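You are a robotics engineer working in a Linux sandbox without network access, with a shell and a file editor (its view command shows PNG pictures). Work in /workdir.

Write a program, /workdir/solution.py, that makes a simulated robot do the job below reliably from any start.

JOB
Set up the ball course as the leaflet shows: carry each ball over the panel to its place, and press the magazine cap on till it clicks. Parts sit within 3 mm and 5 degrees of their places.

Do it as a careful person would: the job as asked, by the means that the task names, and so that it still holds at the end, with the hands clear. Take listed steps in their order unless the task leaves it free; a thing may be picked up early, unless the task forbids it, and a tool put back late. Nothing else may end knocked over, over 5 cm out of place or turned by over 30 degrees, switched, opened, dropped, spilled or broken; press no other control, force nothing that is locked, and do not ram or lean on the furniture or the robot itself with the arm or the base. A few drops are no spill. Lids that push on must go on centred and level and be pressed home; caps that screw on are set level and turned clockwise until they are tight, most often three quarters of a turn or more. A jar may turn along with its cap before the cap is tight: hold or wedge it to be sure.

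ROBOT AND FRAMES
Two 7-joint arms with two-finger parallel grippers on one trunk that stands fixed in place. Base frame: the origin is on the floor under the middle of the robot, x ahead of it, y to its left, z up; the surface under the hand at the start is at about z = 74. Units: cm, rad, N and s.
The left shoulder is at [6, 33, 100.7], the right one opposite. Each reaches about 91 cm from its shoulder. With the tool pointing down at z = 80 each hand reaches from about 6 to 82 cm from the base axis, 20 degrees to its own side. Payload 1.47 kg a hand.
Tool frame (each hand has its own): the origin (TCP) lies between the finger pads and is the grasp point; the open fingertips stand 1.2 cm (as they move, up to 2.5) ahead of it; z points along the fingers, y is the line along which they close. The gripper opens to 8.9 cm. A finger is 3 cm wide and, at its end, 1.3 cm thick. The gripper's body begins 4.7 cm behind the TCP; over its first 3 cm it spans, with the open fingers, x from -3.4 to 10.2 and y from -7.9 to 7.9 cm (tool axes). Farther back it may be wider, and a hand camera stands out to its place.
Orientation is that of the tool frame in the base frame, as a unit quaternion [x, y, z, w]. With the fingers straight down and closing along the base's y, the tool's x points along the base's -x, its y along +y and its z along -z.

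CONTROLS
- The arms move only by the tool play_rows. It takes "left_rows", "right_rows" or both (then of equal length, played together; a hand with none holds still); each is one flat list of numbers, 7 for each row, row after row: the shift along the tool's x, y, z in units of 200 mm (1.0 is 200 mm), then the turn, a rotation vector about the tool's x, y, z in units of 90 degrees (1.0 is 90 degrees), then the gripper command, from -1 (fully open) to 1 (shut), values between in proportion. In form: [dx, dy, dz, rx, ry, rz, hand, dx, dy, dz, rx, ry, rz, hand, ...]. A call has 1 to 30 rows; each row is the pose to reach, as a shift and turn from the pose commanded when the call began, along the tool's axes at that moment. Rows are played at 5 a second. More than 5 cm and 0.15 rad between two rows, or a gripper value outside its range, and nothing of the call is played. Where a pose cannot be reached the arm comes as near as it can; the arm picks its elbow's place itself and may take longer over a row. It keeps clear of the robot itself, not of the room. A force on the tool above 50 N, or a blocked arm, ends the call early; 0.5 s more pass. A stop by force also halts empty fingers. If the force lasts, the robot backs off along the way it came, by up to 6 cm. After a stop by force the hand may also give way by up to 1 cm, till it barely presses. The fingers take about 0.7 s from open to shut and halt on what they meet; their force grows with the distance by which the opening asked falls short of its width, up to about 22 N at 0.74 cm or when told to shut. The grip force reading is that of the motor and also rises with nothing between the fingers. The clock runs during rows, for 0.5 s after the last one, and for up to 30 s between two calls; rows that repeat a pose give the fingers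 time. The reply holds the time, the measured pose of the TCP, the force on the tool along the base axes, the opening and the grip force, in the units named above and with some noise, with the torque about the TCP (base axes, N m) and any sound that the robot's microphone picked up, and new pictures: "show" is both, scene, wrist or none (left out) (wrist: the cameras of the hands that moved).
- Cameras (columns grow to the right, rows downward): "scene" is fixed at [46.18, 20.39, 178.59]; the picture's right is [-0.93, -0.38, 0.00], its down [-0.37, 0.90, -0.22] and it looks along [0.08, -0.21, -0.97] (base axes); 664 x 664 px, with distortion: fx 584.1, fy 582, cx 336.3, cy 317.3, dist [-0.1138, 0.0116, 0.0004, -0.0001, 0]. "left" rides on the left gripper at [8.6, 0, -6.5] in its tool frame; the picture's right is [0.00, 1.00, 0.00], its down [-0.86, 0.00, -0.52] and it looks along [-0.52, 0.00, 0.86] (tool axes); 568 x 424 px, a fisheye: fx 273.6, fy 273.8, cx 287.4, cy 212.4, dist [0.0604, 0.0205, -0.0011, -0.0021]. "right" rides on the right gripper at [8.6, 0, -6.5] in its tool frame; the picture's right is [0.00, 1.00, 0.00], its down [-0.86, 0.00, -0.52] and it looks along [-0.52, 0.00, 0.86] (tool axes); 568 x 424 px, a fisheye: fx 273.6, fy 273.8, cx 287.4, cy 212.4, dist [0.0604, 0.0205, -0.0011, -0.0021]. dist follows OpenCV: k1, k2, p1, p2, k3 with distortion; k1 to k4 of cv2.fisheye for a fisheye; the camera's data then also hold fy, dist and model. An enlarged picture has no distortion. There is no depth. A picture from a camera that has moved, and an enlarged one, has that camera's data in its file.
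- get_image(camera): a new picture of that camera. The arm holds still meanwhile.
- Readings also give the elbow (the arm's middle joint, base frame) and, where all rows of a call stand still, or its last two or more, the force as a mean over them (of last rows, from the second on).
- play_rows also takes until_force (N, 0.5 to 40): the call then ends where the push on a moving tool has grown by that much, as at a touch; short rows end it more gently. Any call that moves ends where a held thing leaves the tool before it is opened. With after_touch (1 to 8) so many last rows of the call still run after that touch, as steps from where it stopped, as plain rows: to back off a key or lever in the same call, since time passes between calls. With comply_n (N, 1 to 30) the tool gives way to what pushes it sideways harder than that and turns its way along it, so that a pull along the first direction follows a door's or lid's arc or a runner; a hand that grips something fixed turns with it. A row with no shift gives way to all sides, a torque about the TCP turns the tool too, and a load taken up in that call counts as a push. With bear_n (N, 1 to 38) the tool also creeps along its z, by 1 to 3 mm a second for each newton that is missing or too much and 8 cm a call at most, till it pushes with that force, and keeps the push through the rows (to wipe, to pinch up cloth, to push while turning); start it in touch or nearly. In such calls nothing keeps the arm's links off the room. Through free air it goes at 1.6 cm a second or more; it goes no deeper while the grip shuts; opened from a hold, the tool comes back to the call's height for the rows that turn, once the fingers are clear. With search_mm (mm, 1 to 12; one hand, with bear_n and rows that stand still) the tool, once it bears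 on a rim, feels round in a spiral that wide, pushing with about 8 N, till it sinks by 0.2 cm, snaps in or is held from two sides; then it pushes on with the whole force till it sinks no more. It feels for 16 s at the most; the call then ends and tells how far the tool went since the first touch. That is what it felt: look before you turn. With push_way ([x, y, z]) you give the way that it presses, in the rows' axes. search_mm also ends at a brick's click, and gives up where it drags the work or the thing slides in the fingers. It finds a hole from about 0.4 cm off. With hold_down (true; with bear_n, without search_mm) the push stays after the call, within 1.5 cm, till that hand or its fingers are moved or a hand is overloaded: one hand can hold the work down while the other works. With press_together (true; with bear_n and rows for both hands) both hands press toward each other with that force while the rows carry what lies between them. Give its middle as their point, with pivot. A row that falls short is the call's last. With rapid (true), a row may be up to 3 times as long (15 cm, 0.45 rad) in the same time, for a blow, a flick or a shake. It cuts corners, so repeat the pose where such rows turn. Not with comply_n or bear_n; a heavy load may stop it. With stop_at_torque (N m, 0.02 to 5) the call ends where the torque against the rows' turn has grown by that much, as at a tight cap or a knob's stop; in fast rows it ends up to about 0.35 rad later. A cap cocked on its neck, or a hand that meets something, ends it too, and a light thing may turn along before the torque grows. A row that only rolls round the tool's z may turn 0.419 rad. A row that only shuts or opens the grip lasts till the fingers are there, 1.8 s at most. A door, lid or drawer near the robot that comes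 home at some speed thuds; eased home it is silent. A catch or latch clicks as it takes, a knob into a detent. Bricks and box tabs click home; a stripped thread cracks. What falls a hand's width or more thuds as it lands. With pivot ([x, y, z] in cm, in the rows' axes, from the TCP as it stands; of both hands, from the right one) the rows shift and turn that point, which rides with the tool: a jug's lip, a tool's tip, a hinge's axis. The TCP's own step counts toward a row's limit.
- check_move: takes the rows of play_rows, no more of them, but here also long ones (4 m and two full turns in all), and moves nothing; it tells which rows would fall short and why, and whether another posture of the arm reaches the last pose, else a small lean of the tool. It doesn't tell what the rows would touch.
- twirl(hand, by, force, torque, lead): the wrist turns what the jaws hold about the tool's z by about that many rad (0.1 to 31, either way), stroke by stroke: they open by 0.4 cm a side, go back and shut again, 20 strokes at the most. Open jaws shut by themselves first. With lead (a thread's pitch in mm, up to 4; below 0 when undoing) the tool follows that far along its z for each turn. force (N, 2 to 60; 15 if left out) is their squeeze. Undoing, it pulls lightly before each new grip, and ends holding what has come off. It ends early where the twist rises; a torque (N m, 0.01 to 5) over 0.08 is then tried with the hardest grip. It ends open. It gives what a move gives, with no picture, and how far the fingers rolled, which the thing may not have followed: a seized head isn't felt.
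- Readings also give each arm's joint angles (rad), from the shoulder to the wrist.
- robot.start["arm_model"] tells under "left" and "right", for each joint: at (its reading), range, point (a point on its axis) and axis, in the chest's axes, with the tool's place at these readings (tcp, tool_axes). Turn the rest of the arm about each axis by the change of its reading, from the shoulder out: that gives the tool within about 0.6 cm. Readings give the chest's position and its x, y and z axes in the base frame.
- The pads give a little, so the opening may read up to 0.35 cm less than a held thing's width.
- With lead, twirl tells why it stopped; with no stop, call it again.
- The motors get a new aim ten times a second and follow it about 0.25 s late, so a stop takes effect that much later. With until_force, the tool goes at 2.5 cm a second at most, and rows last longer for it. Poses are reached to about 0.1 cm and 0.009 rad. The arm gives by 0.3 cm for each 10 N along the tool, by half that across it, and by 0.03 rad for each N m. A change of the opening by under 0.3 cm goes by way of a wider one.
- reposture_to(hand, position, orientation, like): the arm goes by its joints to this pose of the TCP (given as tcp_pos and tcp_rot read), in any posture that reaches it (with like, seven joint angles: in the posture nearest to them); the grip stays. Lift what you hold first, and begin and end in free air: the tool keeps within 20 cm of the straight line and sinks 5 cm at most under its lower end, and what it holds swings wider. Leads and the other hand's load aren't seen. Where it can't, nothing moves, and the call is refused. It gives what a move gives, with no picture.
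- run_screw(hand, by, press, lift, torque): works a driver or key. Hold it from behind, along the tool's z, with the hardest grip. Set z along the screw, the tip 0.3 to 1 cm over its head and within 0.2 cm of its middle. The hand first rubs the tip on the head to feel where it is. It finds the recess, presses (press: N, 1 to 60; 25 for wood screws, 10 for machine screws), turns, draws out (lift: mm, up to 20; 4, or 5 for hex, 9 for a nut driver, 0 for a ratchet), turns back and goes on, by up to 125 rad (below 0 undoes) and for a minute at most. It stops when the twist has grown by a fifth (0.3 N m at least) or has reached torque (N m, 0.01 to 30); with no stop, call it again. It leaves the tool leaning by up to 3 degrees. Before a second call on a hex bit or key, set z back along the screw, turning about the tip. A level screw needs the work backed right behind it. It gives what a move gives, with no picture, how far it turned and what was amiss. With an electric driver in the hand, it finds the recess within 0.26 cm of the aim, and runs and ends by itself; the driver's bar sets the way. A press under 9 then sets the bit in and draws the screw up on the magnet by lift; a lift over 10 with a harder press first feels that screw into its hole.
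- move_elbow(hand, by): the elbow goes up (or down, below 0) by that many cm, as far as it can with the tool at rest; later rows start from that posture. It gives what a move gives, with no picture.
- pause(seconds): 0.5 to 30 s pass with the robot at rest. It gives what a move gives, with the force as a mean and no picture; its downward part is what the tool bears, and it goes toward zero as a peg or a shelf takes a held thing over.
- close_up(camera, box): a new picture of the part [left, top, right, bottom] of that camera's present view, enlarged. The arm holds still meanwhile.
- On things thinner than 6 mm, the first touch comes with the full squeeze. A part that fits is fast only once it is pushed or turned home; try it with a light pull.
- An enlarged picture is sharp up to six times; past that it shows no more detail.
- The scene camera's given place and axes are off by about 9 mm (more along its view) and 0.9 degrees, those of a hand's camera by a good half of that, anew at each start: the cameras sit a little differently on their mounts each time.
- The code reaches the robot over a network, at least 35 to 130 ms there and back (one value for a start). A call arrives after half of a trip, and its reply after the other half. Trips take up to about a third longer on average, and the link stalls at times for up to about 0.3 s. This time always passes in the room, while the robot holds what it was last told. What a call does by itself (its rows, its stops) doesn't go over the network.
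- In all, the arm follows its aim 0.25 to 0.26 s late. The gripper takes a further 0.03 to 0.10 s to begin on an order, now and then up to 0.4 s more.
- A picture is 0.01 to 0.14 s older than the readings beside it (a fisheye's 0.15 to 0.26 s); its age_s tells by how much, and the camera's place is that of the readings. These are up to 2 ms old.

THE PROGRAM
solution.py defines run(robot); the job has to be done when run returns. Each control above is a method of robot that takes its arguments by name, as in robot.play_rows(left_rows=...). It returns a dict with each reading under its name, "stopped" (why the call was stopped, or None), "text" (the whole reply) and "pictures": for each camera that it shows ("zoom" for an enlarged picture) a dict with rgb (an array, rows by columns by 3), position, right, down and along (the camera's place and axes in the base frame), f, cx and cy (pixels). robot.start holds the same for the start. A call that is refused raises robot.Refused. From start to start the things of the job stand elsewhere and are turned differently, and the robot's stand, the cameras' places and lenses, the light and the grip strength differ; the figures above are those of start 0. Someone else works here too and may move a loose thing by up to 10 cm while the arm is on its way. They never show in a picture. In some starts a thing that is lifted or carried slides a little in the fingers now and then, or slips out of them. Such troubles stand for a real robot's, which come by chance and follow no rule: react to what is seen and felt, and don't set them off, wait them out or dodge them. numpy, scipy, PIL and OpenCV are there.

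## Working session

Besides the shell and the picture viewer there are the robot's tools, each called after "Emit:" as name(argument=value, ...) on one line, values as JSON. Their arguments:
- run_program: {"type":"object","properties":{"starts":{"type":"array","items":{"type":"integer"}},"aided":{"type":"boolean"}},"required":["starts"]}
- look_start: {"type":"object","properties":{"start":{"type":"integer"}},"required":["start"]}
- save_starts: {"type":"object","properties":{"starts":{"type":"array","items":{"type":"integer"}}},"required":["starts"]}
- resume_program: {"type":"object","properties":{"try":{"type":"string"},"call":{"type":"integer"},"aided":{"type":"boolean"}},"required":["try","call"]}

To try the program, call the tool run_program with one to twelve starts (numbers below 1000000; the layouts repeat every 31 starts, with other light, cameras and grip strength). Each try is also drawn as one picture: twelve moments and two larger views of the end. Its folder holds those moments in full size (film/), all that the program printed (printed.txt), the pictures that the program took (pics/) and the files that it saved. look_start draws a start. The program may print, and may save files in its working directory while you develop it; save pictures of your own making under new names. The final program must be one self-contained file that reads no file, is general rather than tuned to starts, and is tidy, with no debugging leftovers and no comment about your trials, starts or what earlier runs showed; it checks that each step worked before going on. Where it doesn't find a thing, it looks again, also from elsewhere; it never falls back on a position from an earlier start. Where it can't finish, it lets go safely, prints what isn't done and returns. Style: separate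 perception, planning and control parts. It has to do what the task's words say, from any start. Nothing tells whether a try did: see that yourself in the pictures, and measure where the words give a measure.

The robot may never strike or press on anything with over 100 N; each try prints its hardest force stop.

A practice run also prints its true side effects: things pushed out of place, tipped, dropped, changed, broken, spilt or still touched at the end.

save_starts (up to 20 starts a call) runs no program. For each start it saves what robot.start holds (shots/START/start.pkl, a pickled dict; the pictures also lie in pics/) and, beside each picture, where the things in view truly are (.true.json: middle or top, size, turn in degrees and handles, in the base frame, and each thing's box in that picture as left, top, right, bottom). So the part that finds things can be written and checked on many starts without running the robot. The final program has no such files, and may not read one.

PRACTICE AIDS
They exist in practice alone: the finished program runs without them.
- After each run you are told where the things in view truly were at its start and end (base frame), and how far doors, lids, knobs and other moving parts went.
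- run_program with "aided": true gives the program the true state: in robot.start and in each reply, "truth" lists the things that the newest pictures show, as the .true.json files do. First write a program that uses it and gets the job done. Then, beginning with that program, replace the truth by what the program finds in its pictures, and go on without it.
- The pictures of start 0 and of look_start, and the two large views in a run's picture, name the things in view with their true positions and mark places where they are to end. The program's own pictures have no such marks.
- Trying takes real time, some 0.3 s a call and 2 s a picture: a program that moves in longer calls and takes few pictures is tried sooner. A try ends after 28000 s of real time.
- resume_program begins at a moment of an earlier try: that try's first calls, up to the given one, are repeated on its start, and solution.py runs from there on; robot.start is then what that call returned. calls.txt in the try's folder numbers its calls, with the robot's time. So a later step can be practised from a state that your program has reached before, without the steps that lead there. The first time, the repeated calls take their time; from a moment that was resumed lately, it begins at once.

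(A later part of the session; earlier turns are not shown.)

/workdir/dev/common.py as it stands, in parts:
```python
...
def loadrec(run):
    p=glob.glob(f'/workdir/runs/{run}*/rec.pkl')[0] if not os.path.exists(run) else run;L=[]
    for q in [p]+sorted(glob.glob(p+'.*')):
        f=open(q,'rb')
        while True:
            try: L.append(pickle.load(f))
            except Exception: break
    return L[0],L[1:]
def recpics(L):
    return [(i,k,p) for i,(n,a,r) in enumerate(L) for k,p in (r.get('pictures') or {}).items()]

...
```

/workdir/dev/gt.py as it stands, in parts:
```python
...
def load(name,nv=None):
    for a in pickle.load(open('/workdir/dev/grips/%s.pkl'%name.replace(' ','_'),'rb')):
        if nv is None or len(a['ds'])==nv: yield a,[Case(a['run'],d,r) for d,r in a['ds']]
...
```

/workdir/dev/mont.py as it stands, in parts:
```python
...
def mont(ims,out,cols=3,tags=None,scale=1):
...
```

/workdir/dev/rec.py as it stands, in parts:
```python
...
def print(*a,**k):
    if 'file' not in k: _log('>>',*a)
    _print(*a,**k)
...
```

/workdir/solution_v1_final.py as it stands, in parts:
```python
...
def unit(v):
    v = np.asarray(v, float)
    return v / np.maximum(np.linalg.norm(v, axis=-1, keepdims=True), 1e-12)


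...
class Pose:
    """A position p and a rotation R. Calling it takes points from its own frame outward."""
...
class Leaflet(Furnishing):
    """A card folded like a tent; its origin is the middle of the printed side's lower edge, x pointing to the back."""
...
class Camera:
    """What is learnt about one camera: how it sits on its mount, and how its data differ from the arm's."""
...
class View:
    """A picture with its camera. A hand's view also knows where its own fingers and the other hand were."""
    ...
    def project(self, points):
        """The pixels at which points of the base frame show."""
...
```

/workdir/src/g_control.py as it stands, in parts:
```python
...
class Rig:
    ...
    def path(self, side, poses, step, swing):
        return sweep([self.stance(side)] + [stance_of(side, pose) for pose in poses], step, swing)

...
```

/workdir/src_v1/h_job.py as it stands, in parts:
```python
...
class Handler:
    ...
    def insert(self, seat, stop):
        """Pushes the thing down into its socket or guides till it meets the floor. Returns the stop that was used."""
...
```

```bash
cd /workdir; cat > /tmp/a.py <<'E'
exec(open('/workdir/dev/common.py').read())
done={}
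for d in sorted(glob.glob('runs/04[016]_*')+glob.glob('runs/03[2-5]_*'),reverse=True):
    n=int(d.split('start')[1])%31
    if n in done or not os.path.exists(d+'/state.pkl') or not os.path.exists(d+'/rec.pkl'): continue
    f=open(d+'/state.pkl','rb');st=pickle.load(f)
    if 'leaflet' not in st['poses']: continue
    pose=Pose(*st['poses']['leaflet'])@Leaflet.FACE
    s,L=loadrec(d+'/rec.pkl')
    u,v=np.meshgrid(np.linspace(21,-21,300),np.linspace(29.7,0,212))
    P=pose(np.stack([0*u,u,v],-1).reshape(-1,3));best=None
    for i,k,p in recpics(L[:24]):
        if k=='zoom': continue
        V=View(p,Camera(k));px=V.project(P);ins=((px>0)&(px<V.size-1)).all(1)&((P-V.pose.p)@V.pose.axis>1)
        q=px.reshape(212,300,2);area=np.abs(np.cross(q[106,160]-q[106,150],q[116,150]-q[106,150]))
        sc=ins.mean()**6*area
        if best is None or sc>best[0]: best=sc,cv2.remap(p['rgb'],q[...,0].astype('f4'),q[...,1].astype('f4'),cv2.INTER_CUBIC)
    done[n]=best[1]
print(sorted(done))
mont([done[n] for n in sorted(done)],'/workdir/v/leaf_all.png',6,sorted(done))
E
python3 -c "import sys;sys.path.insert(0,'.');exec(open('/tmp/a.py').read())" 2>&1 | tail -3
```

```text
<string>:15: DeprecationWarning: Arrays of 2-dimensional vectors are deprecated. Use arrays of 3-dimensional vectors instead. (deprecated in NumPy 2.0)
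[0, 1, 2, 3, 4, 5, 6, 7, 8, 9, 10, 11, 12, 13, 14, 15, 16, 17, 18, 19, 20, 21, 22, 23, 24, 25, 26, 27, 28, 29, 30]
```

View /workdir/v/leaf_all.png

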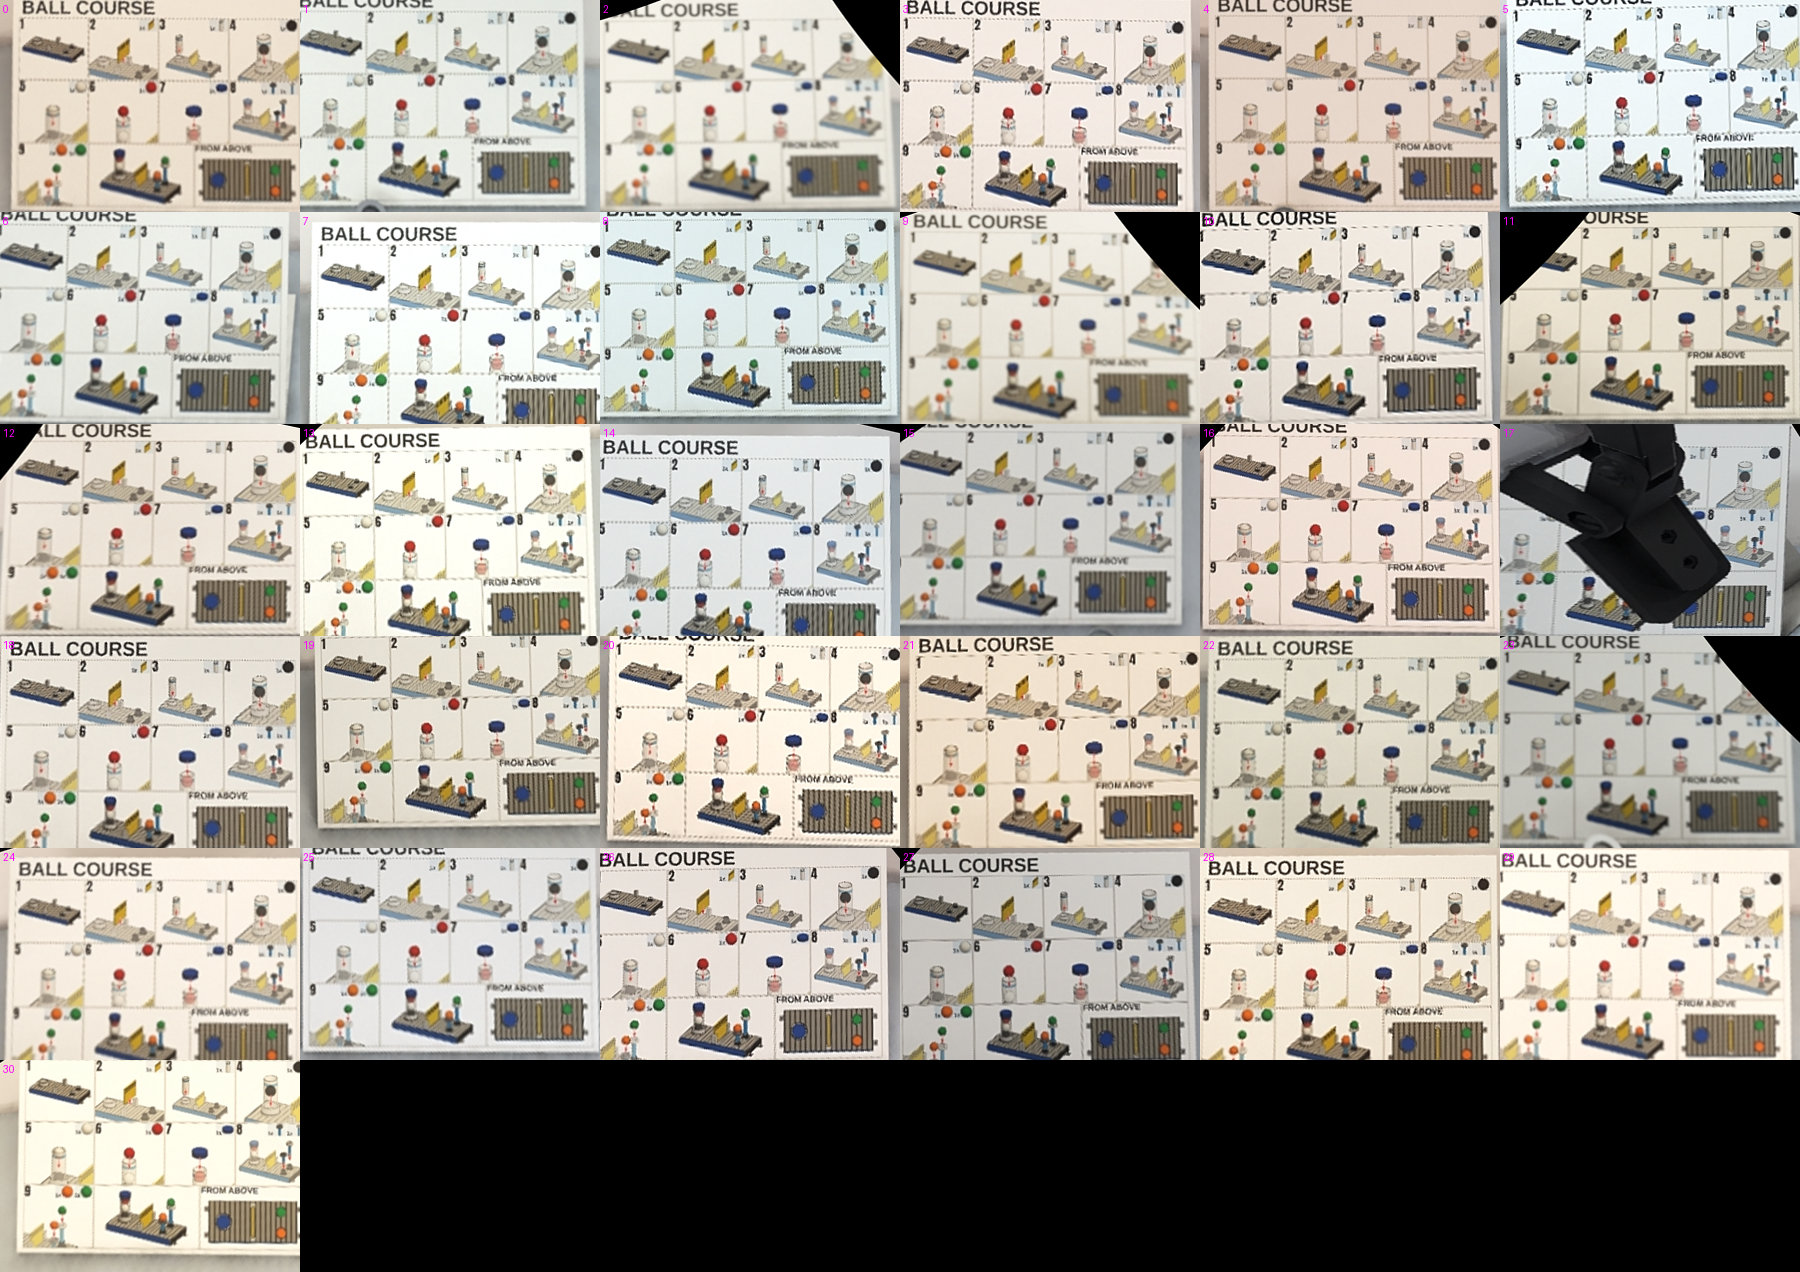

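```bash
cd /workdir; cp solution.py solution_v2_final.py; md5sum solution.py; ls runs | sed 's/.*start//' | sort -n | uniq | tail -20 | tr '\n' ' '; rm -f runs/04[0135]_*/rec.pkl*; df -h /workdir | tail -1
```

```text
a12e5d507e96c5e131bcfa4f8b39abd1  solution.py
284 285 286 287 288 289 290 291 292 296 301 302 303 304 305 306 307 308 309 310 /dev/vda        252G   13G   69G  16% /
```

Emit:
run_program(starts=[311,312,313,314,315,316,317,318,319,320,321,322])

```text
start 311: the program ran to its end; ended at 461 s after 314 calls; force stops 0; side effects: none; picture: runs/047_start311/film.png
truly, at the start (base frame, cm): magazine tube middle [78.4, 20.9, 80.1], turned 93.0 degrees; tall ball stand middle [58.5, 20.0, 79.4], turned 0.0 degrees; short ball stand middle [73.9, -0.2, 77.4], turned -23.0 degrees; hurdle plate middle [40.0, 4.8, 79.0], turned -97.0 degrees; practice ball middle [37.3, -22.8, 75.9], turned 115.0 degrees; practice ball middle [41.4, -7.3, 75.9], turned 67.0 degrees; practice ball middle [67.7, -18.8, 75.9], turned -108.0 degrees; practice ball middle [47.3, -32.7, 76.4], turned -32.0 degrees; practice ball middle [45.6, -47.0, 75.9], turned 47.0 degrees; magazine cap middle [56.0, 28.1, 74.9], turned 147.0 degrees; parts rack middle [40.9, 11.7, 75.3], turned -97.0 degrees; ball rack middle [52.7, -32.6, 74.5], turned -93.0 degrees
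truly, at the end (base frame, cm): magazine tube middle [55.5, 6.5, 83.7], turned 73.0 degrees; tall ball stand middle [59.5, -16.0, 82.8], turned -30.0 degrees; short ball stand middle [51.5, -16.0, 80.8], turned -32.0 degrees; hurdle plate middle [55.6, -4.9, 81.2], turned -180.0 degrees; practice ball middle [55.4, 6.6, 79.5], turned 138.0 degrees; practice ball middle [55.6, 6.5, 83.3], turned 67.0 degrees; practice ball middle [59.5, -16.0, 89.6], turned -32.0 degrees; practice ball middle [51.5, -16.0, 85.6], turned 77.0 degrees; magazine cap middle [55.5, 6.5, 89.9], turned 106.0 degrees; ball rack middle [52.7, -32.6, 74.5], turned -93.0 degrees
The ball course is set up.

start 312: the program ran to its end; ended at 446 s after 292 calls; force stops 0; side effects: none; picture: runs/047_start312/film.png
truly, at the start (base frame, cm): magazine tube middle [71.0, 35.7, 80.1], turned -48.0 degrees; tall ball stand middle [67.8, 23.3, 79.4], turned -71.0 degrees; short ball stand middle [36.5, -14.5, 77.4], turned 28.0 degrees; hurdle plate middle [47.1, 13.0, 79.0], turned -90.0 degrees; practice ball middle [79.6, -13.5, 75.9], turned -167.0 degrees; practice ball middle [50.2, -10.4, 75.9], turned 29.0 degrees; practice ball middle [42.2, -26.4, 75.9], turned 44.0 degrees; practice ball middle [56.4, -23.5, 76.4], turned 11.0 degrees; practice ball middle [64.0, -37.1, 75.9], turned 30.0 degrees; magazine cap middle [58.1, 36.2, 74.9], turned 90.0 degrees; parts rack middle [47.0, 20.0, 75.3], turned -90.0 degrees; ball rack middle [56.5, -23.5, 74.5], turned -90.0 degrees
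truly, at the end (base frame, cm): magazine tube middle [60.5, 16.5, 83.7], turned -68.0 degrees; tall ball stand middle [64.5, -6.0, 82.8], turned -31.0 degrees; short ball stand middle [56.5, -6.0, 80.8], turned 28.0 degrees; hurdle plate middle [60.5, 5.0, 81.2], turned 0.0 degrees; practice ball middle [60.4, 16.3, 83.3], turned -27.0 degrees; practice ball middle [64.5, -6.0, 89.6], turned -29.0 degrees; practice ball middle [56.5, -6.0, 85.6], turned 50.0 degrees; magazine cap middle [60.5, 16.5, 89.9], turned 59.0 degrees
The ball course is set up.

start 313: the program ran to its end; ended at 451 s after 305 calls; force stops 0; side effects: none; picture: runs/047_start313/film.png
truly, at the start (base frame, cm): magazine tube middle [63.7, 25.3, 80.1], turned -6.0 degrees; tall ball stand middle [39.2, 36.6, 79.4], turned 46.0 degrees; short ball stand middle [45.6, -7.4, 77.4], turned -132.0 degrees; hurdle plate middle [39.1, 19.6, 79.0], turned -115.0 degrees; practice ball middle [40.3, -30.0, 75.9], turned 165.0 degrees; practice ball middle [36.5, -2.7, 75.9], turned -146.0 degrees; practice ball middle [69.0, -10.2, 75.9], turned -99.0 degrees; practice ball middle [69.7, -27.3, 76.4], turned -91.0 degrees; practice ball middle [50.4, -37.5, 75.9], turned -15.0 degrees; magazine cap middle [60.5, 41.7, 74.9], turned -88.0 degrees; ball rack middle [60.0, -22.0, 74.5], turned -81.0 degrees; parts rack middle [42.0, 25.9, 75.3], turned -115.0 degrees; ring binder middle [77.5, -52.0, 89.9], turned -90.0 degrees
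truly, at the end (base frame, cm): magazine tube middle [55.5, 16.6, 83.7], turned -16.0 degrees; tall ball stand middle [59.5, -6.0, 82.8], turned -4.0 degrees; short ball stand middle [51.5, -6.0, 80.8], turned -132.0 degrees; hurdle plate middle [55.5, 5.1, 81.2], turned -180.0 degrees; practice ball middle [55.6, 16.7, 79.5], turned -163.0 degrees; practice ball middle [55.4, 16.4, 83.3], turned -125.0 degrees; practice ball middle [59.5, -6.0, 89.6], turned -21.0 degrees; practice ball middle [51.5, -6.0, 85.6], turned 25.0 degrees; magazine cap middle [55.5, 16.6, 89.9], turned -129.0 degrees; parts rack middle [42.0, 25.9, 75.3], turned -115.0 degrees
The ball course is set up.

start 314: the program ran to its end; ended at 484 s after 319 calls; force stops 0; side effects: none; picture: runs/047_start314/film.png
truly, at the start (base frame, cm): magazine tube middle [79.5, 11.6, 80.1], turned 157.0 degrees; tall ball stand middle [55.0, 12.5, 79.4], turned 88.0 degrees; short ball stand middle [48.9, 34.2, 77.4], turned -89.0 degrees; hurdle plate middle [45.5, -1.2, 79.0], turned -94.0 degrees; practice ball middle [55.1, -11.0, 75.9], turned 21.0 degrees; practice ball middle [48.3, -17.0, 75.9], turned 57.0 degrees; practice ball middle [71.6, -39.4, 76.4], turned 9.0 degrees; practice ball middle [48.0, -23.5, 75.9], turned -3.0 degrees; practice ball middle [77.2, -12.2, 75.9], turned 121.0 degrees; magazine cap middle [54.5, 25.6, 74.9], turned -126.0 degrees; parts rack middle [46.0, 5.8, 75.3], turned -94.0 degrees; ball rack middle [63.3, -32.1, 74.5], turned -103.0 degrees
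truly, at the end (base frame, cm): magazine tube middle [65.5, 11.6, 83.7], turned 156.0 degrees; tall ball stand middle [69.5, -11.0, 82.8], turned 58.0 degrees; short ball stand middle [61.5, -11.0, 80.8], turned -130.0 degrees; hurdle plate middle [65.5, 0.0, 81.2], turned -180.0 degrees; practice ball middle [65.6, 11.5, 79.5], turned -11.0 degrees; practice ball middle [65.5, 11.7, 83.3], turned 66.0 degrees; practice ball middle [65.6, 11.5, 87.1], turned 85.0 degrees; practice ball middle [69.5, -11.0, 89.6], turned 7.0 degrees; practice ball middle [61.5, -11.0, 85.6], turned 159.0 degrees; magazine cap middle [65.5, 11.6, 89.9], turned -148.0 degrees
The ball course is set up.

start 315: the program ran to its end; ended at 443 s after 290 calls; force stops 0; side effects: none; picture: runs/047_start315/film.png
truly, at the start (base frame, cm): magazine tube middle [49.0, 21.8, 80.1], turned 41.0 degrees; tall ball stand middle [46.4, -12.3, 79.4], turned 55.0 degrees; short ball stand middle [37.9, 11.3, 78.2], turned -180.0 degrees; hurdle plate middle [40.8, -0.9, 79.0], turned -90.0 degrees; practice ball middle [35.6, -19.3, 75.9], turned 80.0 degrees; practice ball middle [67.4, -22.8, 75.9], turned -79.0 degrees; practice ball middle [48.2, -28.7, 76.4], turned -16.0 degrees; practice ball middle [43.2, -44.3, 75.9], turned -117.0 degrees; practice ball middle [62.5, -43.7, 75.9], turned 59.0 degrees; magazine cap middle [75.3, 22.9, 74.9], turned 2.0 degrees; parts rack middle [40.8, 6.1, 75.3], turned -90.0 degrees; ball rack middle [50.6, -31.3, 74.5], turned -101.0 degrees
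truly, at the end (base frame, cm): magazine tube middle [55.5, 6.6, 83.7], turned 22.0 degrees; tall ball stand middle [59.5, -16.0, 82.8], turned 89.0 degrees; short ball stand middle [51.5, -16.0, 80.8], turned 120.0 degrees; hurdle plate middle [55.6, -5.0, 81.2], turned 180.0 degrees; practice ball middle [55.5, 6.5, 79.5], turned 108.0 degrees; practice ball middle [55.5, 6.8, 83.3], turned -15.0 degrees; practice ball middle [55.4, 6.5, 87.1], turned 23.0 degrees; practice ball middle [59.5, -16.0, 89.6], turned -78.0 degrees; practice ball middle [51.5, -16.0, 85.6], turned 88.0 degrees; magazine cap middle [55.5, 6.6, 89.9], turned -8.0 degrees; ball rack middle [50.6, -31.3, 74.5], turned -101.0 degrees
The ball course is set up.

start 316: the program ran to its end; ended at 450 s after 298 calls; force stops 0; side effects: none; picture: runs/047_start316/film.png
truly, at the start (base frame, cm): magazine tube middle [42.6, 27.8, 80.1], turned -96.0 degrees; tall ball stand middle [34.5, 28.7, 79.4], turned -93.0 degrees; short ball stand middle [50.7, 24.8, 77.4], turned -142.0 degrees; hurdle plate middle [38.1, 2.1, 79.0], turned -95.0 degrees; practice ball middle [39.9, -8.7, 75.9], turned -89.0 degrees; practice ball middle [33.5, -12.1, 75.9], turned -79.0 degrees; practice ball middle [64.2, -10.9, 75.9], turned 28.0 degrees; practice ball middle [32.5, -22.6, 75.9], turned 173.0 degrees; practice ball middle [41.0, -44.8, 75.9], turned 117.0 degrees; magazine cap middle [61.0, 22.9, 74.9], turned -120.0 degrees; parts rack middle [38.6, 9.1, 75.3], turned -95.0 degrees; ball rack middle [46.5, -28.5, 74.5], turned -90.0 degrees; leaflet middle [80.1, 11.2, 87.3], turned -92.0 degrees
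truly, at the end (base frame, cm): magazine tube middle [50.5, 11.5, 83.7], turned -115.0 degrees; tall ball stand middle [54.5, -11.0, 82.8], turned -122.0 degrees; short ball stand middle [46.5, -11.0, 80.8], turned 178.0 degrees; hurdle plate middle [50.6, 0.0, 81.2], turned -180.0 degrees; practice ball middle [50.6, 11.5, 79.5], turned -51.0 degrees; practice ball middle [50.4, 11.4, 83.3], turned -50.0 degrees; practice ball middle [54.5, -11.0, 89.6], turned -168.0 degrees; practice ball middle [46.5, -11.0, 85.6], turned 167.0 degrees; magazine cap middle [50.5, 11.5, 89.9], turned -148.0 degrees; ball rack middle [46.5, -28.5, 74.5], turned -90.0 degrees
The ball course is set up.

start 317: the program ran to its end; ended at 463 s after 289 calls; force stops 0; side effects: none; picture: runs/047_start317/film.png
truly, at the start (base frame, cm): magazine tube middle [66.3, -4.3, 80.1], turned 176.0 degrees; tall ball stand middle [43.7, 33.8, 79.4], turned -93.0 degrees; short ball stand middle [38.3, -10.5, 77.4], turned 5.0 degrees; hurdle plate middle [41.1, 3.4, 79.0], turned -94.0 degrees; practice ball middle [37.0, -22.8, 75.9], turned 6.0 degrees; practice ball middle [50.3, -43.1, 75.9], turned -155.0 degrees; practice ball middle [67.0, -27.4, 75.9], turned -133.0 degrees; practice ball middle [41.8, -46.6, 75.9], turned -158.0 degrees; practice ball middle [45.0, -18.5, 75.9], turned 144.0 degrees; magazine cap middle [64.6, 15.0, 74.9], turned 64.0 degrees; ball rack middle [51.5, -33.5, 74.5], turned -90.0 degrees; parts rack middle [41.5, 10.4, 75.3], turned -94.0 degrees
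truly, at the end (base frame, cm): magazine tube middle [55.5, 6.5, 83.7], turned -174.0 degrees; tall ball stand middle [59.5, -16.0, 82.8], turned -133.0 degrees; short ball stand middle [51.5, -16.0, 80.8], turned -5.0 degrees; hurdle plate middle [55.5, -4.9, 81.2], turned -180.0 degrees; practice ball middle [55.5, 6.4, 79.5], turned 31.0 degrees; practice ball middle [55.4, 6.7, 83.3], turned 2.0 degrees; practice ball middle [59.5, -16.0, 89.6], turned -118.0 degrees; practice ball middle [51.5, -16.0, 85.6], turned 170.0 degrees; magazine cap middle [55.5, 6.5, 89.9], turned 14.0 degrees; ball rack middle [51.5, -33.5, 74.5], turned -90.0 degrees
The ball course is set up.

start 318: the program ran to its end; ended at 707 s after 425 calls; force stops 0; side effects: none; picture: runs/047_start318/film.png
truly, at the start (base frame, cm): magazine tube middle [61.1, 23.4, 80.1], turned 141.0 degrees; tall ball stand middle [33.8, 4.0, 79.4], turned -39.0 degrees; short ball stand middle [45.9, 6.5, 77.4], turned -176.0 degrees; hurdle plate middle [39.0, 3.0, 79.0], turned -90.0 degrees; practice ball middle [41.9, -17.5, 75.9], turned -174.0 degrees; practice ball middle [62.5, -30.2, 76.4], turned 120.0 degrees; practice ball middle [51.9, -49.8, 75.9], turned -100.0 degrees; practice ball middle [43.2, -8.7, 75.9], turned 84.0 degrees; practice ball middle [69.7, -16.3, 75.9], turned -140.0 degrees; magazine cap middle [69.4, 6.1, 74.9], turned 118.0 degrees; parts rack middle [39.0, 10.0, 75.3], turned -90.0 degrees; ball rack middle [52.3, -32.8, 74.5], turned -92.0 degrees
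truly, at the end (base frame, cm): magazine tube middle [55.5, 6.6, 83.7], turned 121.0 degrees; tall ball stand middle [59.5, -16.0, 82.8], turned -69.0 degrees; short ball stand middle [51.5, -16.0, 80.8], turned -49.0 degrees; hurdle plate middle [55.6, -5.0, 81.2], turned 180.0 degrees; practice ball middle [55.5, 6.7, 79.5], turned -164.0 degrees; practice ball middle [55.5, 6.4, 83.3], turned 153.0 degrees; practice ball middle [59.5, -16.0, 89.6], turned 113.0 degrees; practice ball middle [51.5, -16.0, 85.6], turned -160.0 degrees; magazine cap middle [55.5, 6.6, 89.9], turned 118.0 degrees; ball rack middle [52.3, -32.8, 74.5], turned -92.0 degrees
Setback: the short stand is no longer where it was.
Setback: the short stand slipped out of the fingers.
Setback: the short stand slipped out of the fingers.
The ball course is set up.

start 319: the program ran to its end; ended at 501 s after 320 calls; force stops 0; side effects: none; picture: runs/047_start319/film.png
truly, at the start (base frame, cm): magazine tube middle [55.9, 25.0, 80.1], turned 135.0 degrees; tall ball stand middle [47.2, 18.5, 79.4], turned 96.0 degrees; short ball stand middle [65.9, 36.7, 77.4], turned -57.0 degrees; hurdle plate middle [37.2, 8.4, 79.0], turned -90.0 degrees; practice ball middle [63.4, -38.5, 75.9], turned 139.0 degrees; practice ball middle [69.2, -6.0, 75.9], turned -139.0 degrees; practice ball middle [41.8, -10.8, 75.9], turned 61.0 degrees; practice ball middle [71.1, -26.8, 75.9], turned -114.0 degrees; practice ball middle [31.9, -3.3, 75.9], turned -158.0 degrees; magazine cap middle [47.3, 32.9, 74.9], turned 165.0 degrees; parts rack middle [37.2, 15.4, 75.3], turned -90.0 degrees; ball rack middle [51.5, -28.5, 74.5], turned -90.0 degrees
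truly, at the end (base frame, cm): magazine tube middle [55.5, 11.5, 83.7], turned 126.0 degrees; tall ball stand middle [59.5, -11.0, 82.8], turned 39.0 degrees; short ball stand middle [51.5, -11.0, 80.8], turned -106.0 degrees; hurdle plate middle [55.5, 0.0, 81.2], turned 180.0 degrees; practice ball middle [55.5, 11.7, 79.5], turned -150.0 degrees; practice ball middle [55.5, 11.4, 83.3], turned -139.0 degrees; practice ball middle [59.5, -11.0, 89.6], turned -94.0 degrees; practice ball middle [51.5, -11.0, 85.6], turned -178.0 degrees; magazine cap middle [55.5, 11.5, 89.9], turned 127.0 degrees
Setback: the tall stand slipped out of the fingers.
The ball course is set up.

start 320: the program ran to its end; ended at 690 s after 316 calls; force stops 0; side effects: none; picture: runs/047_start320/film.png
truly, at the start (base frame, cm): magazine tube middle [72.0, 34.8, 80.1], turned 31.0 degrees; tall ball stand middle [49.1, 7.8, 79.4], turned -16.0 degrees; short ball stand middle [47.5, -8.0, 77.4], turned 130.0 degrees; hurdle plate middle [41.0, 7.9, 79.0], turned -98.0 degrees; practice ball middle [62.3, -34.6, 75.9], turned -136.0 degrees; practice ball middle [37.6, -3.1, 75.9], turned 37.0 degrees; practice ball middle [41.3, -18.8, 75.9], turned -46.0 degrees; practice ball middle [62.2, -14.4, 75.9], turned -17.0 degrees; practice ball middle [69.3, -26.2, 75.9], turned -71.0 degrees; magazine cap middle [52.6, 36.6, 74.9], turned 168.0 degrees; parts rack middle [42.0, 14.9, 75.3], turned -98.0 degrees; ball rack middle [56.5, -23.5, 74.5], turned -90.0 degrees; leaflet middle [83.4, 4.2, 87.3], turned -89.0 degrees
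truly, at the end (base frame, cm): magazine tube middle [60.5, 16.5, 83.7], turned 11.0 degrees; tall ball stand middle [64.5, -6.0, 82.8], turned 4.0 degrees; short ball stand middle [56.5, -6.0, 80.8], turned 163.0 degrees; hurdle plate middle [60.5, 5.0, 81.2], turned 0.0 degrees; practice ball middle [60.3, 16.5, 79.5], turned -31.0 degrees; practice ball middle [60.6, 16.6, 83.3], turned 86.0 degrees; practice ball middle [64.5, -6.0, 89.6], turned 112.0 degrees; practice ball middle [56.5, -6.0, 85.6], turned -51.0 degrees; magazine cap middle [60.5, 16.5, 89.9], turned 139.0 degrees
The ball course is set up.

start 321: the program ran to its end; ended at 461 s after 300 calls; force stops 0; side effects: none; picture: runs/047_start321/film.png
truly, at the start (base frame, cm): magazine tube middle [70.8, 35.3, 80.1], turned -38.0 degrees; tall ball stand middle [56.0, 1.9, 79.4], turned -118.0 degrees; short ball stand middle [57.8, 30.3, 77.4], turned -93.0 degrees; hurdle plate middle [49.5, 22.3, 79.0], turned -89.0 degrees; practice ball middle [45.2, -25.4, 75.9], turned -117.0 degrees; practice ball middle [65.0, -34.8, 75.9], turned 55.0 degrees; practice ball middle [45.4, -15.8, 75.9], turned 82.0 degrees; practice ball middle [75.0, -18.5, 75.9], turned -96.0 degrees; practice ball middle [44.8, 2.8, 75.9], turned 26.0 degrees; magazine cap middle [69.5, 44.1, 74.9], turned 50.0 degrees; parts rack middle [49.3, 29.3, 75.3], turned -89.0 degrees; ball rack middle [61.5, -18.5, 74.5], turned -90.0 degrees
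truly, at the end (base frame, cm): magazine tube middle [65.5, 21.6, 83.7], turned -47.0 degrees; tall ball stand middle [69.5, -1.0, 82.8], turned -73.0 degrees; short ball stand middle [61.5, -1.0, 80.8], turned -124.0 degrees; hurdle plate middle [65.6, 10.0, 81.2], turned 0.0 degrees; practice ball middle [65.5, 21.4, 79.5], turned -76.0 degrees; practice ball middle [65.5, 21.7, 83.3], turned 100.0 degrees; practice ball middle [69.5, -1.0, 89.6], turned -55.0 degrees; practice ball middle [61.5, -1.0, 85.6], turned 26.0 degrees; magazine cap middle [65.5, 21.6, 89.9], turned 20.0 degrees; parts rack middle [49.3, 29.3, 75.3], turned -89.0 degrees
The ball course is set up.

start 322: the program ran to its end; ended at 472 s after 288 calls; force stops 0; side effects: none; picture: runs/047_start322/film.png
truly, at the start (base frame, cm): magazine tube middle [60.6, 40.4, 80.1], turned 102.0 degrees; tall ball stand middle [69.4, 11.6, 79.4], turned 93.0 degrees; short ball stand middle [54.7, 32.7, 77.4], turned -112.0 degrees; hurdle plate middle [44.3, 10.2, 79.0], turned -88.0 degrees; practice ball middle [65.0, -29.9, 76.4], turned -72.0 degrees; practice ball middle [40.2, -26.7, 75.9], turned -58.0 degrees; practice ball middle [40.6, -4.0, 75.9], turned 92.0 degrees; practice ball middle [50.3, -2.6, 75.9], turned 127.0 degrees; practice ball middle [48.6, -19.3, 75.9], turned 133.0 degrees; magazine cap middle [81.7, 21.4, 74.9], turned -155.0 degrees; parts rack middle [44.1, 17.2, 75.3], turned -88.0 degrees; ball rack middle [54.9, -31.6, 74.5], turned -91.0 degrees
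truly, at the end (base frame, cm): magazine tube middle [60.5, 11.6, 83.7], turned 72.0 degrees; tall ball stand middle [64.5, -11.0, 82.8], turned 54.0 degrees; short ball stand middle [56.5, -11.0, 80.8], turned -152.0 degrees; hurdle plate middle [60.5, 0.0, 81.2], turned -180.0 degrees; practice ball middle [60.6, 11.4, 79.5], turned 168.0 degrees; practice ball middle [60.5, 11.7, 83.3], turned 82.0 degrees; practice ball middle [64.5, -11.0, 89.6], turned 138.0 degrees; practice ball middle [56.5, -11.0, 85.6], turned 143.0 degrees; magazine cap middle [60.5, 11.6, 89.9], turned -166.0 degrees
The ball course is set up.
```

```bash
cd /workdir; head -5 runs/047_start318/calls.txt; tail -22 runs/047_start318/calls.txt | cut -c1-200; grep -il click runs/047_*/calls.txt | wc -l; ls runs/047_start318/pics | tail -20; cat runs/047_start318/pics/$(ls runs/047_start318/pics | grep json | tail -2 | head -1) | head -c 600
```

```text
1 3.0 s play_rows
2 6.5 s play_rows
3 8.0 s play_rows
4 8.1 s get_image
5 8.2 s get_image
404 681.0 s play_rows
405 683.2 s play_rows
406 684.4 s play_rows
407 686.6 s play_rows
408 686.6 s close_up
409 689.1 s play_rows
410 691.1 s play_rows
411 691.2 s get_image
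412 691.2 s get_image
413 693.0 s play_rows
414 693.1 s get_image
415 693.2 s get_image
416 695.2 s play_rows
417 695.2 s get_image
418 698.0 s play_rows
419 698.1 s get_image
420 701.0 s play_rows
421 701.1 s get_image
422 704.2 s play_rows
423 704.2 s get_image
424 707.0 s play_rows
425 707.1 s get_image
0
448_zoom.json
448_zoom.png
451_left.json
451_left.png
452_right.json
452_right.png
454_left.json
454_left.png
455_right.json
455_right.png
457_right.json
457_right.png
459_right.json
459_right.png
461_left.json
461_left.png
463_left.json
463_left.png
465_scene.json
465_scene.png
{"position": [52.32, -1.19, 109.96], "right": [-0.9571, 0.2898, 0.0065], "down": [0.2887, 0.9551, -0.0659], "along": [-0.0252, -0.0613, -0.9978], "f": 273.6, "cx": 287.4, "cy": 212.4, "fy": 273.8, "dist": [0.0604, 0.0205, -0.0011, -0.0021], "model": "fisheye", "age_s": 0.232}
```

```bash
cd /workdir; cat > dev/tubes.py <<'E'
exec(open('/workdir/dev/common.py').read())
def tubes(batch,at,out):
    ims=[];tags=[]
    for n,(x,y) in at.items():
        d=f'/workdir/runs/{batch}_start{n}/pics/'
        js=sorted(glob.glob(d+'*.json'),key=lambda f:int(os.path.basename(f).split('_')[0]))[-9:-1]
        best=None
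        for j in js:
            p=json.load(open(j));p['rgb']=cv2.imread(j[:-4]+'png')[...,::-1].copy()
            V=View(p,Camera('left'));c=np.array([x,y,84.5]);e=V.pose.p-c;dist=np.linalg.norm(e)
            px=V.project(c[None])[0]
            if not ((px>60)&(px<V.size-60)).all(): continue
            sc=np.hypot(*e[:2])/dist**1.3
            if best is None or sc>best[0]: best=sc,V,c,e,p
        _,V,c,e,p=best
        r=unit(np.cross(Z,e));up=unit(np.cross(e,r))
        u,v=np.meshgrid(np.linspace(-6,6,240),np.linspace(8,-8,320))
        q=V.project((c+u[...,None]*r+v[...,None]*up).reshape(-1,3)).reshape(320,240,2).astype('f4')
        ims.append(cv2.remap(p['rgb'],q[...,0],q[...,1],cv2.INTER_CUBIC));tags.append(n)
    mont(ims,out,6,tags)
E
cat > /tmp/a.py <<'E'
exec(open('/workdir/dev/tubes.py').read())
tubes('047',{311:(55.5,6.5),312:(60.5,16.5),313:(55.5,16.5),314:(65.5,11.5),315:(55.5,6.5),316:(50.5,11.5),317:(55.5,6.5),318:(55.5,6.5),319:(55.5,11.5),320:(60.5,16.5),321:(65.5,21.5),322:(60.5,11.5)},'/workdir/v/tubes047.png')
E
python3 -c "import sys;sys.path.insert(0,'.');exec(open('/tmp/a.py').read())" 2>&1 | tail -3
```

```text
(no output)
```

View /workdir/v/tubes047.png

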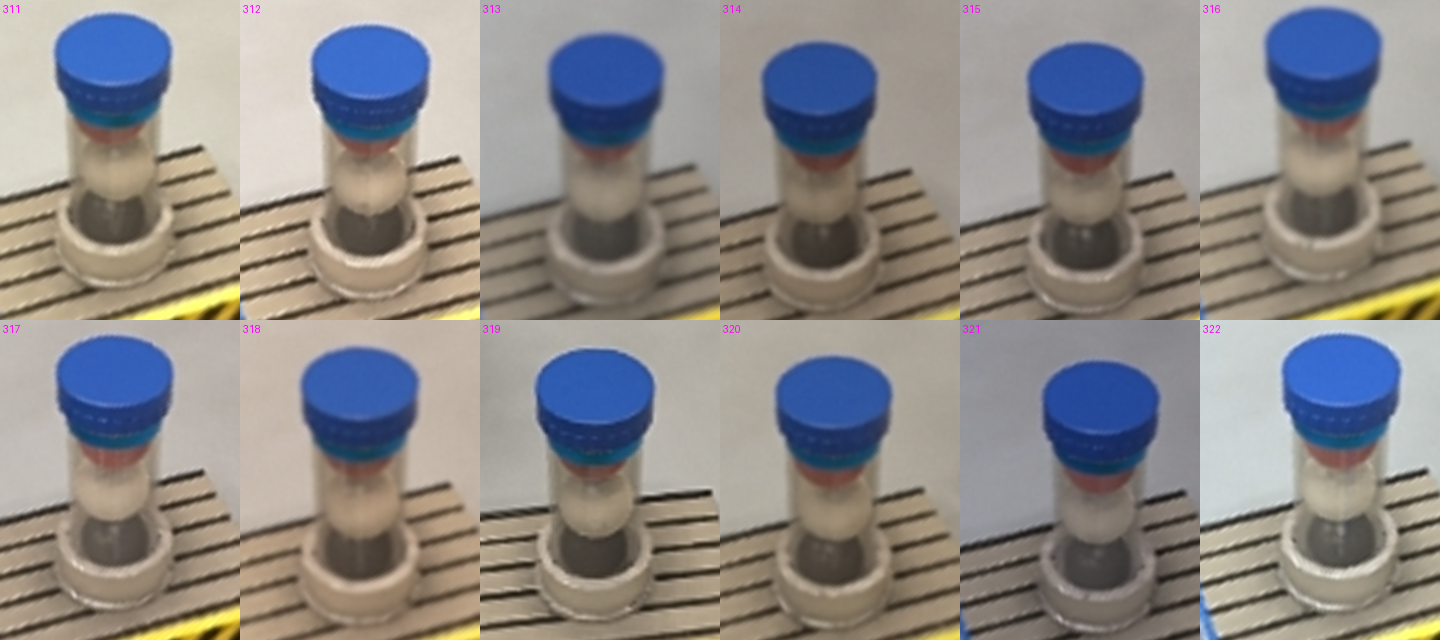

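View /workdir/runs/047_start318/film.png

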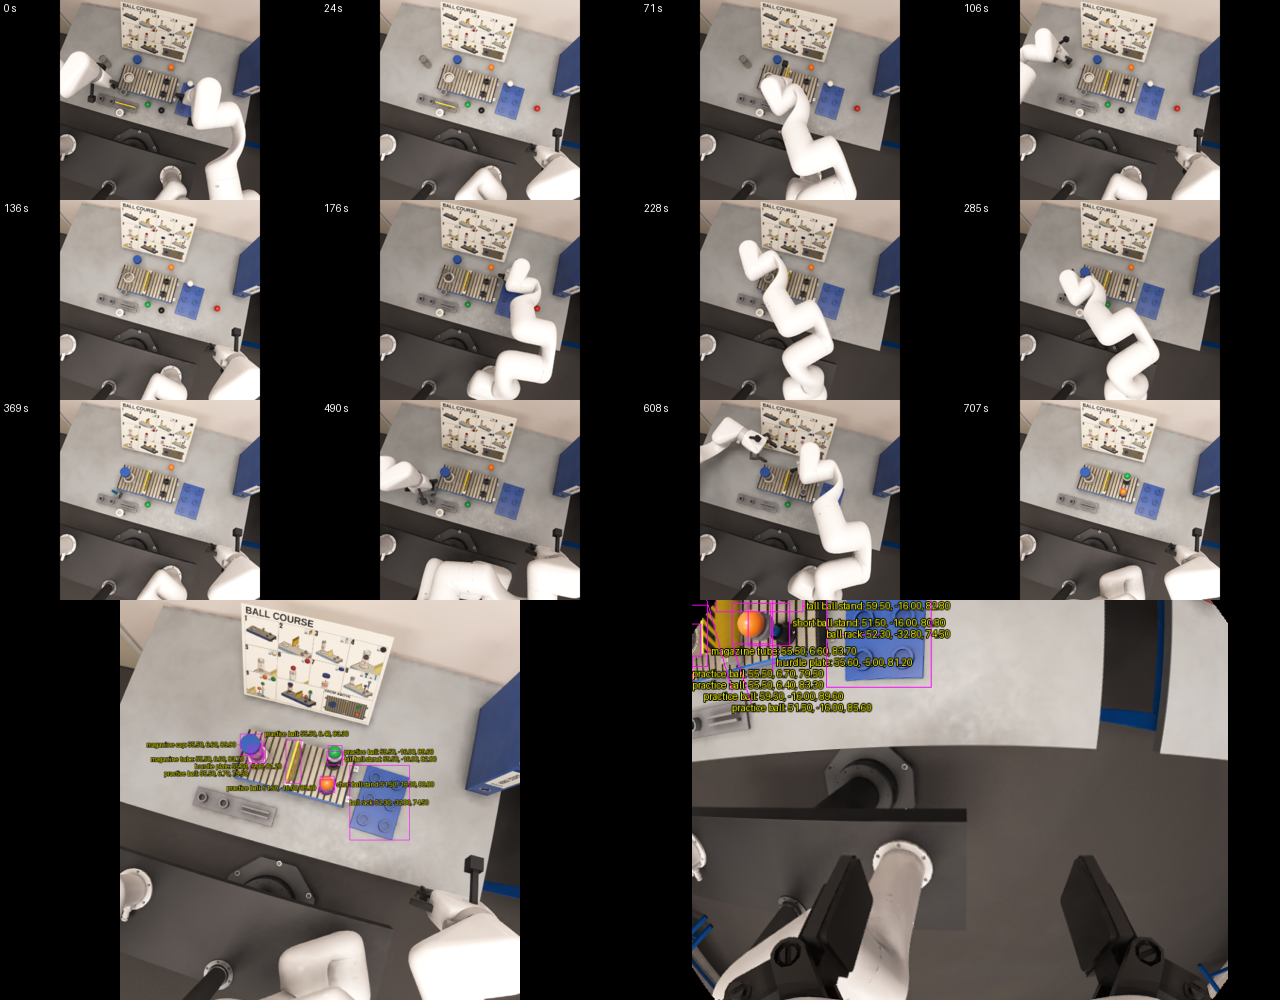

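```bash
cd /workdir; md5sum solution.py; for d in runs/046_* runs/041_*; do echo -n "$(grep -ciE 'click|snap' $d/dev.log) "; done; echo; grep -hiE 'click|snap' runs/046_start30[23]/dev.log | cut -c1-160
```

```text
a12e5d507e96c5e131bcfa4f8b39abd1  solution.py
1 1 1 1 1 1 1 1 1 1 1 1 1 1 1 1 0 1 1 1 1 1 1 1 
162 275    call play_rows snap stopped in row 20 (left hand): the force on the tool changed by as much as was asked; the 
176 289    call play_rows snap stopped in row 16 (left hand): the force on the tool changed by as much as was asked; the 
```

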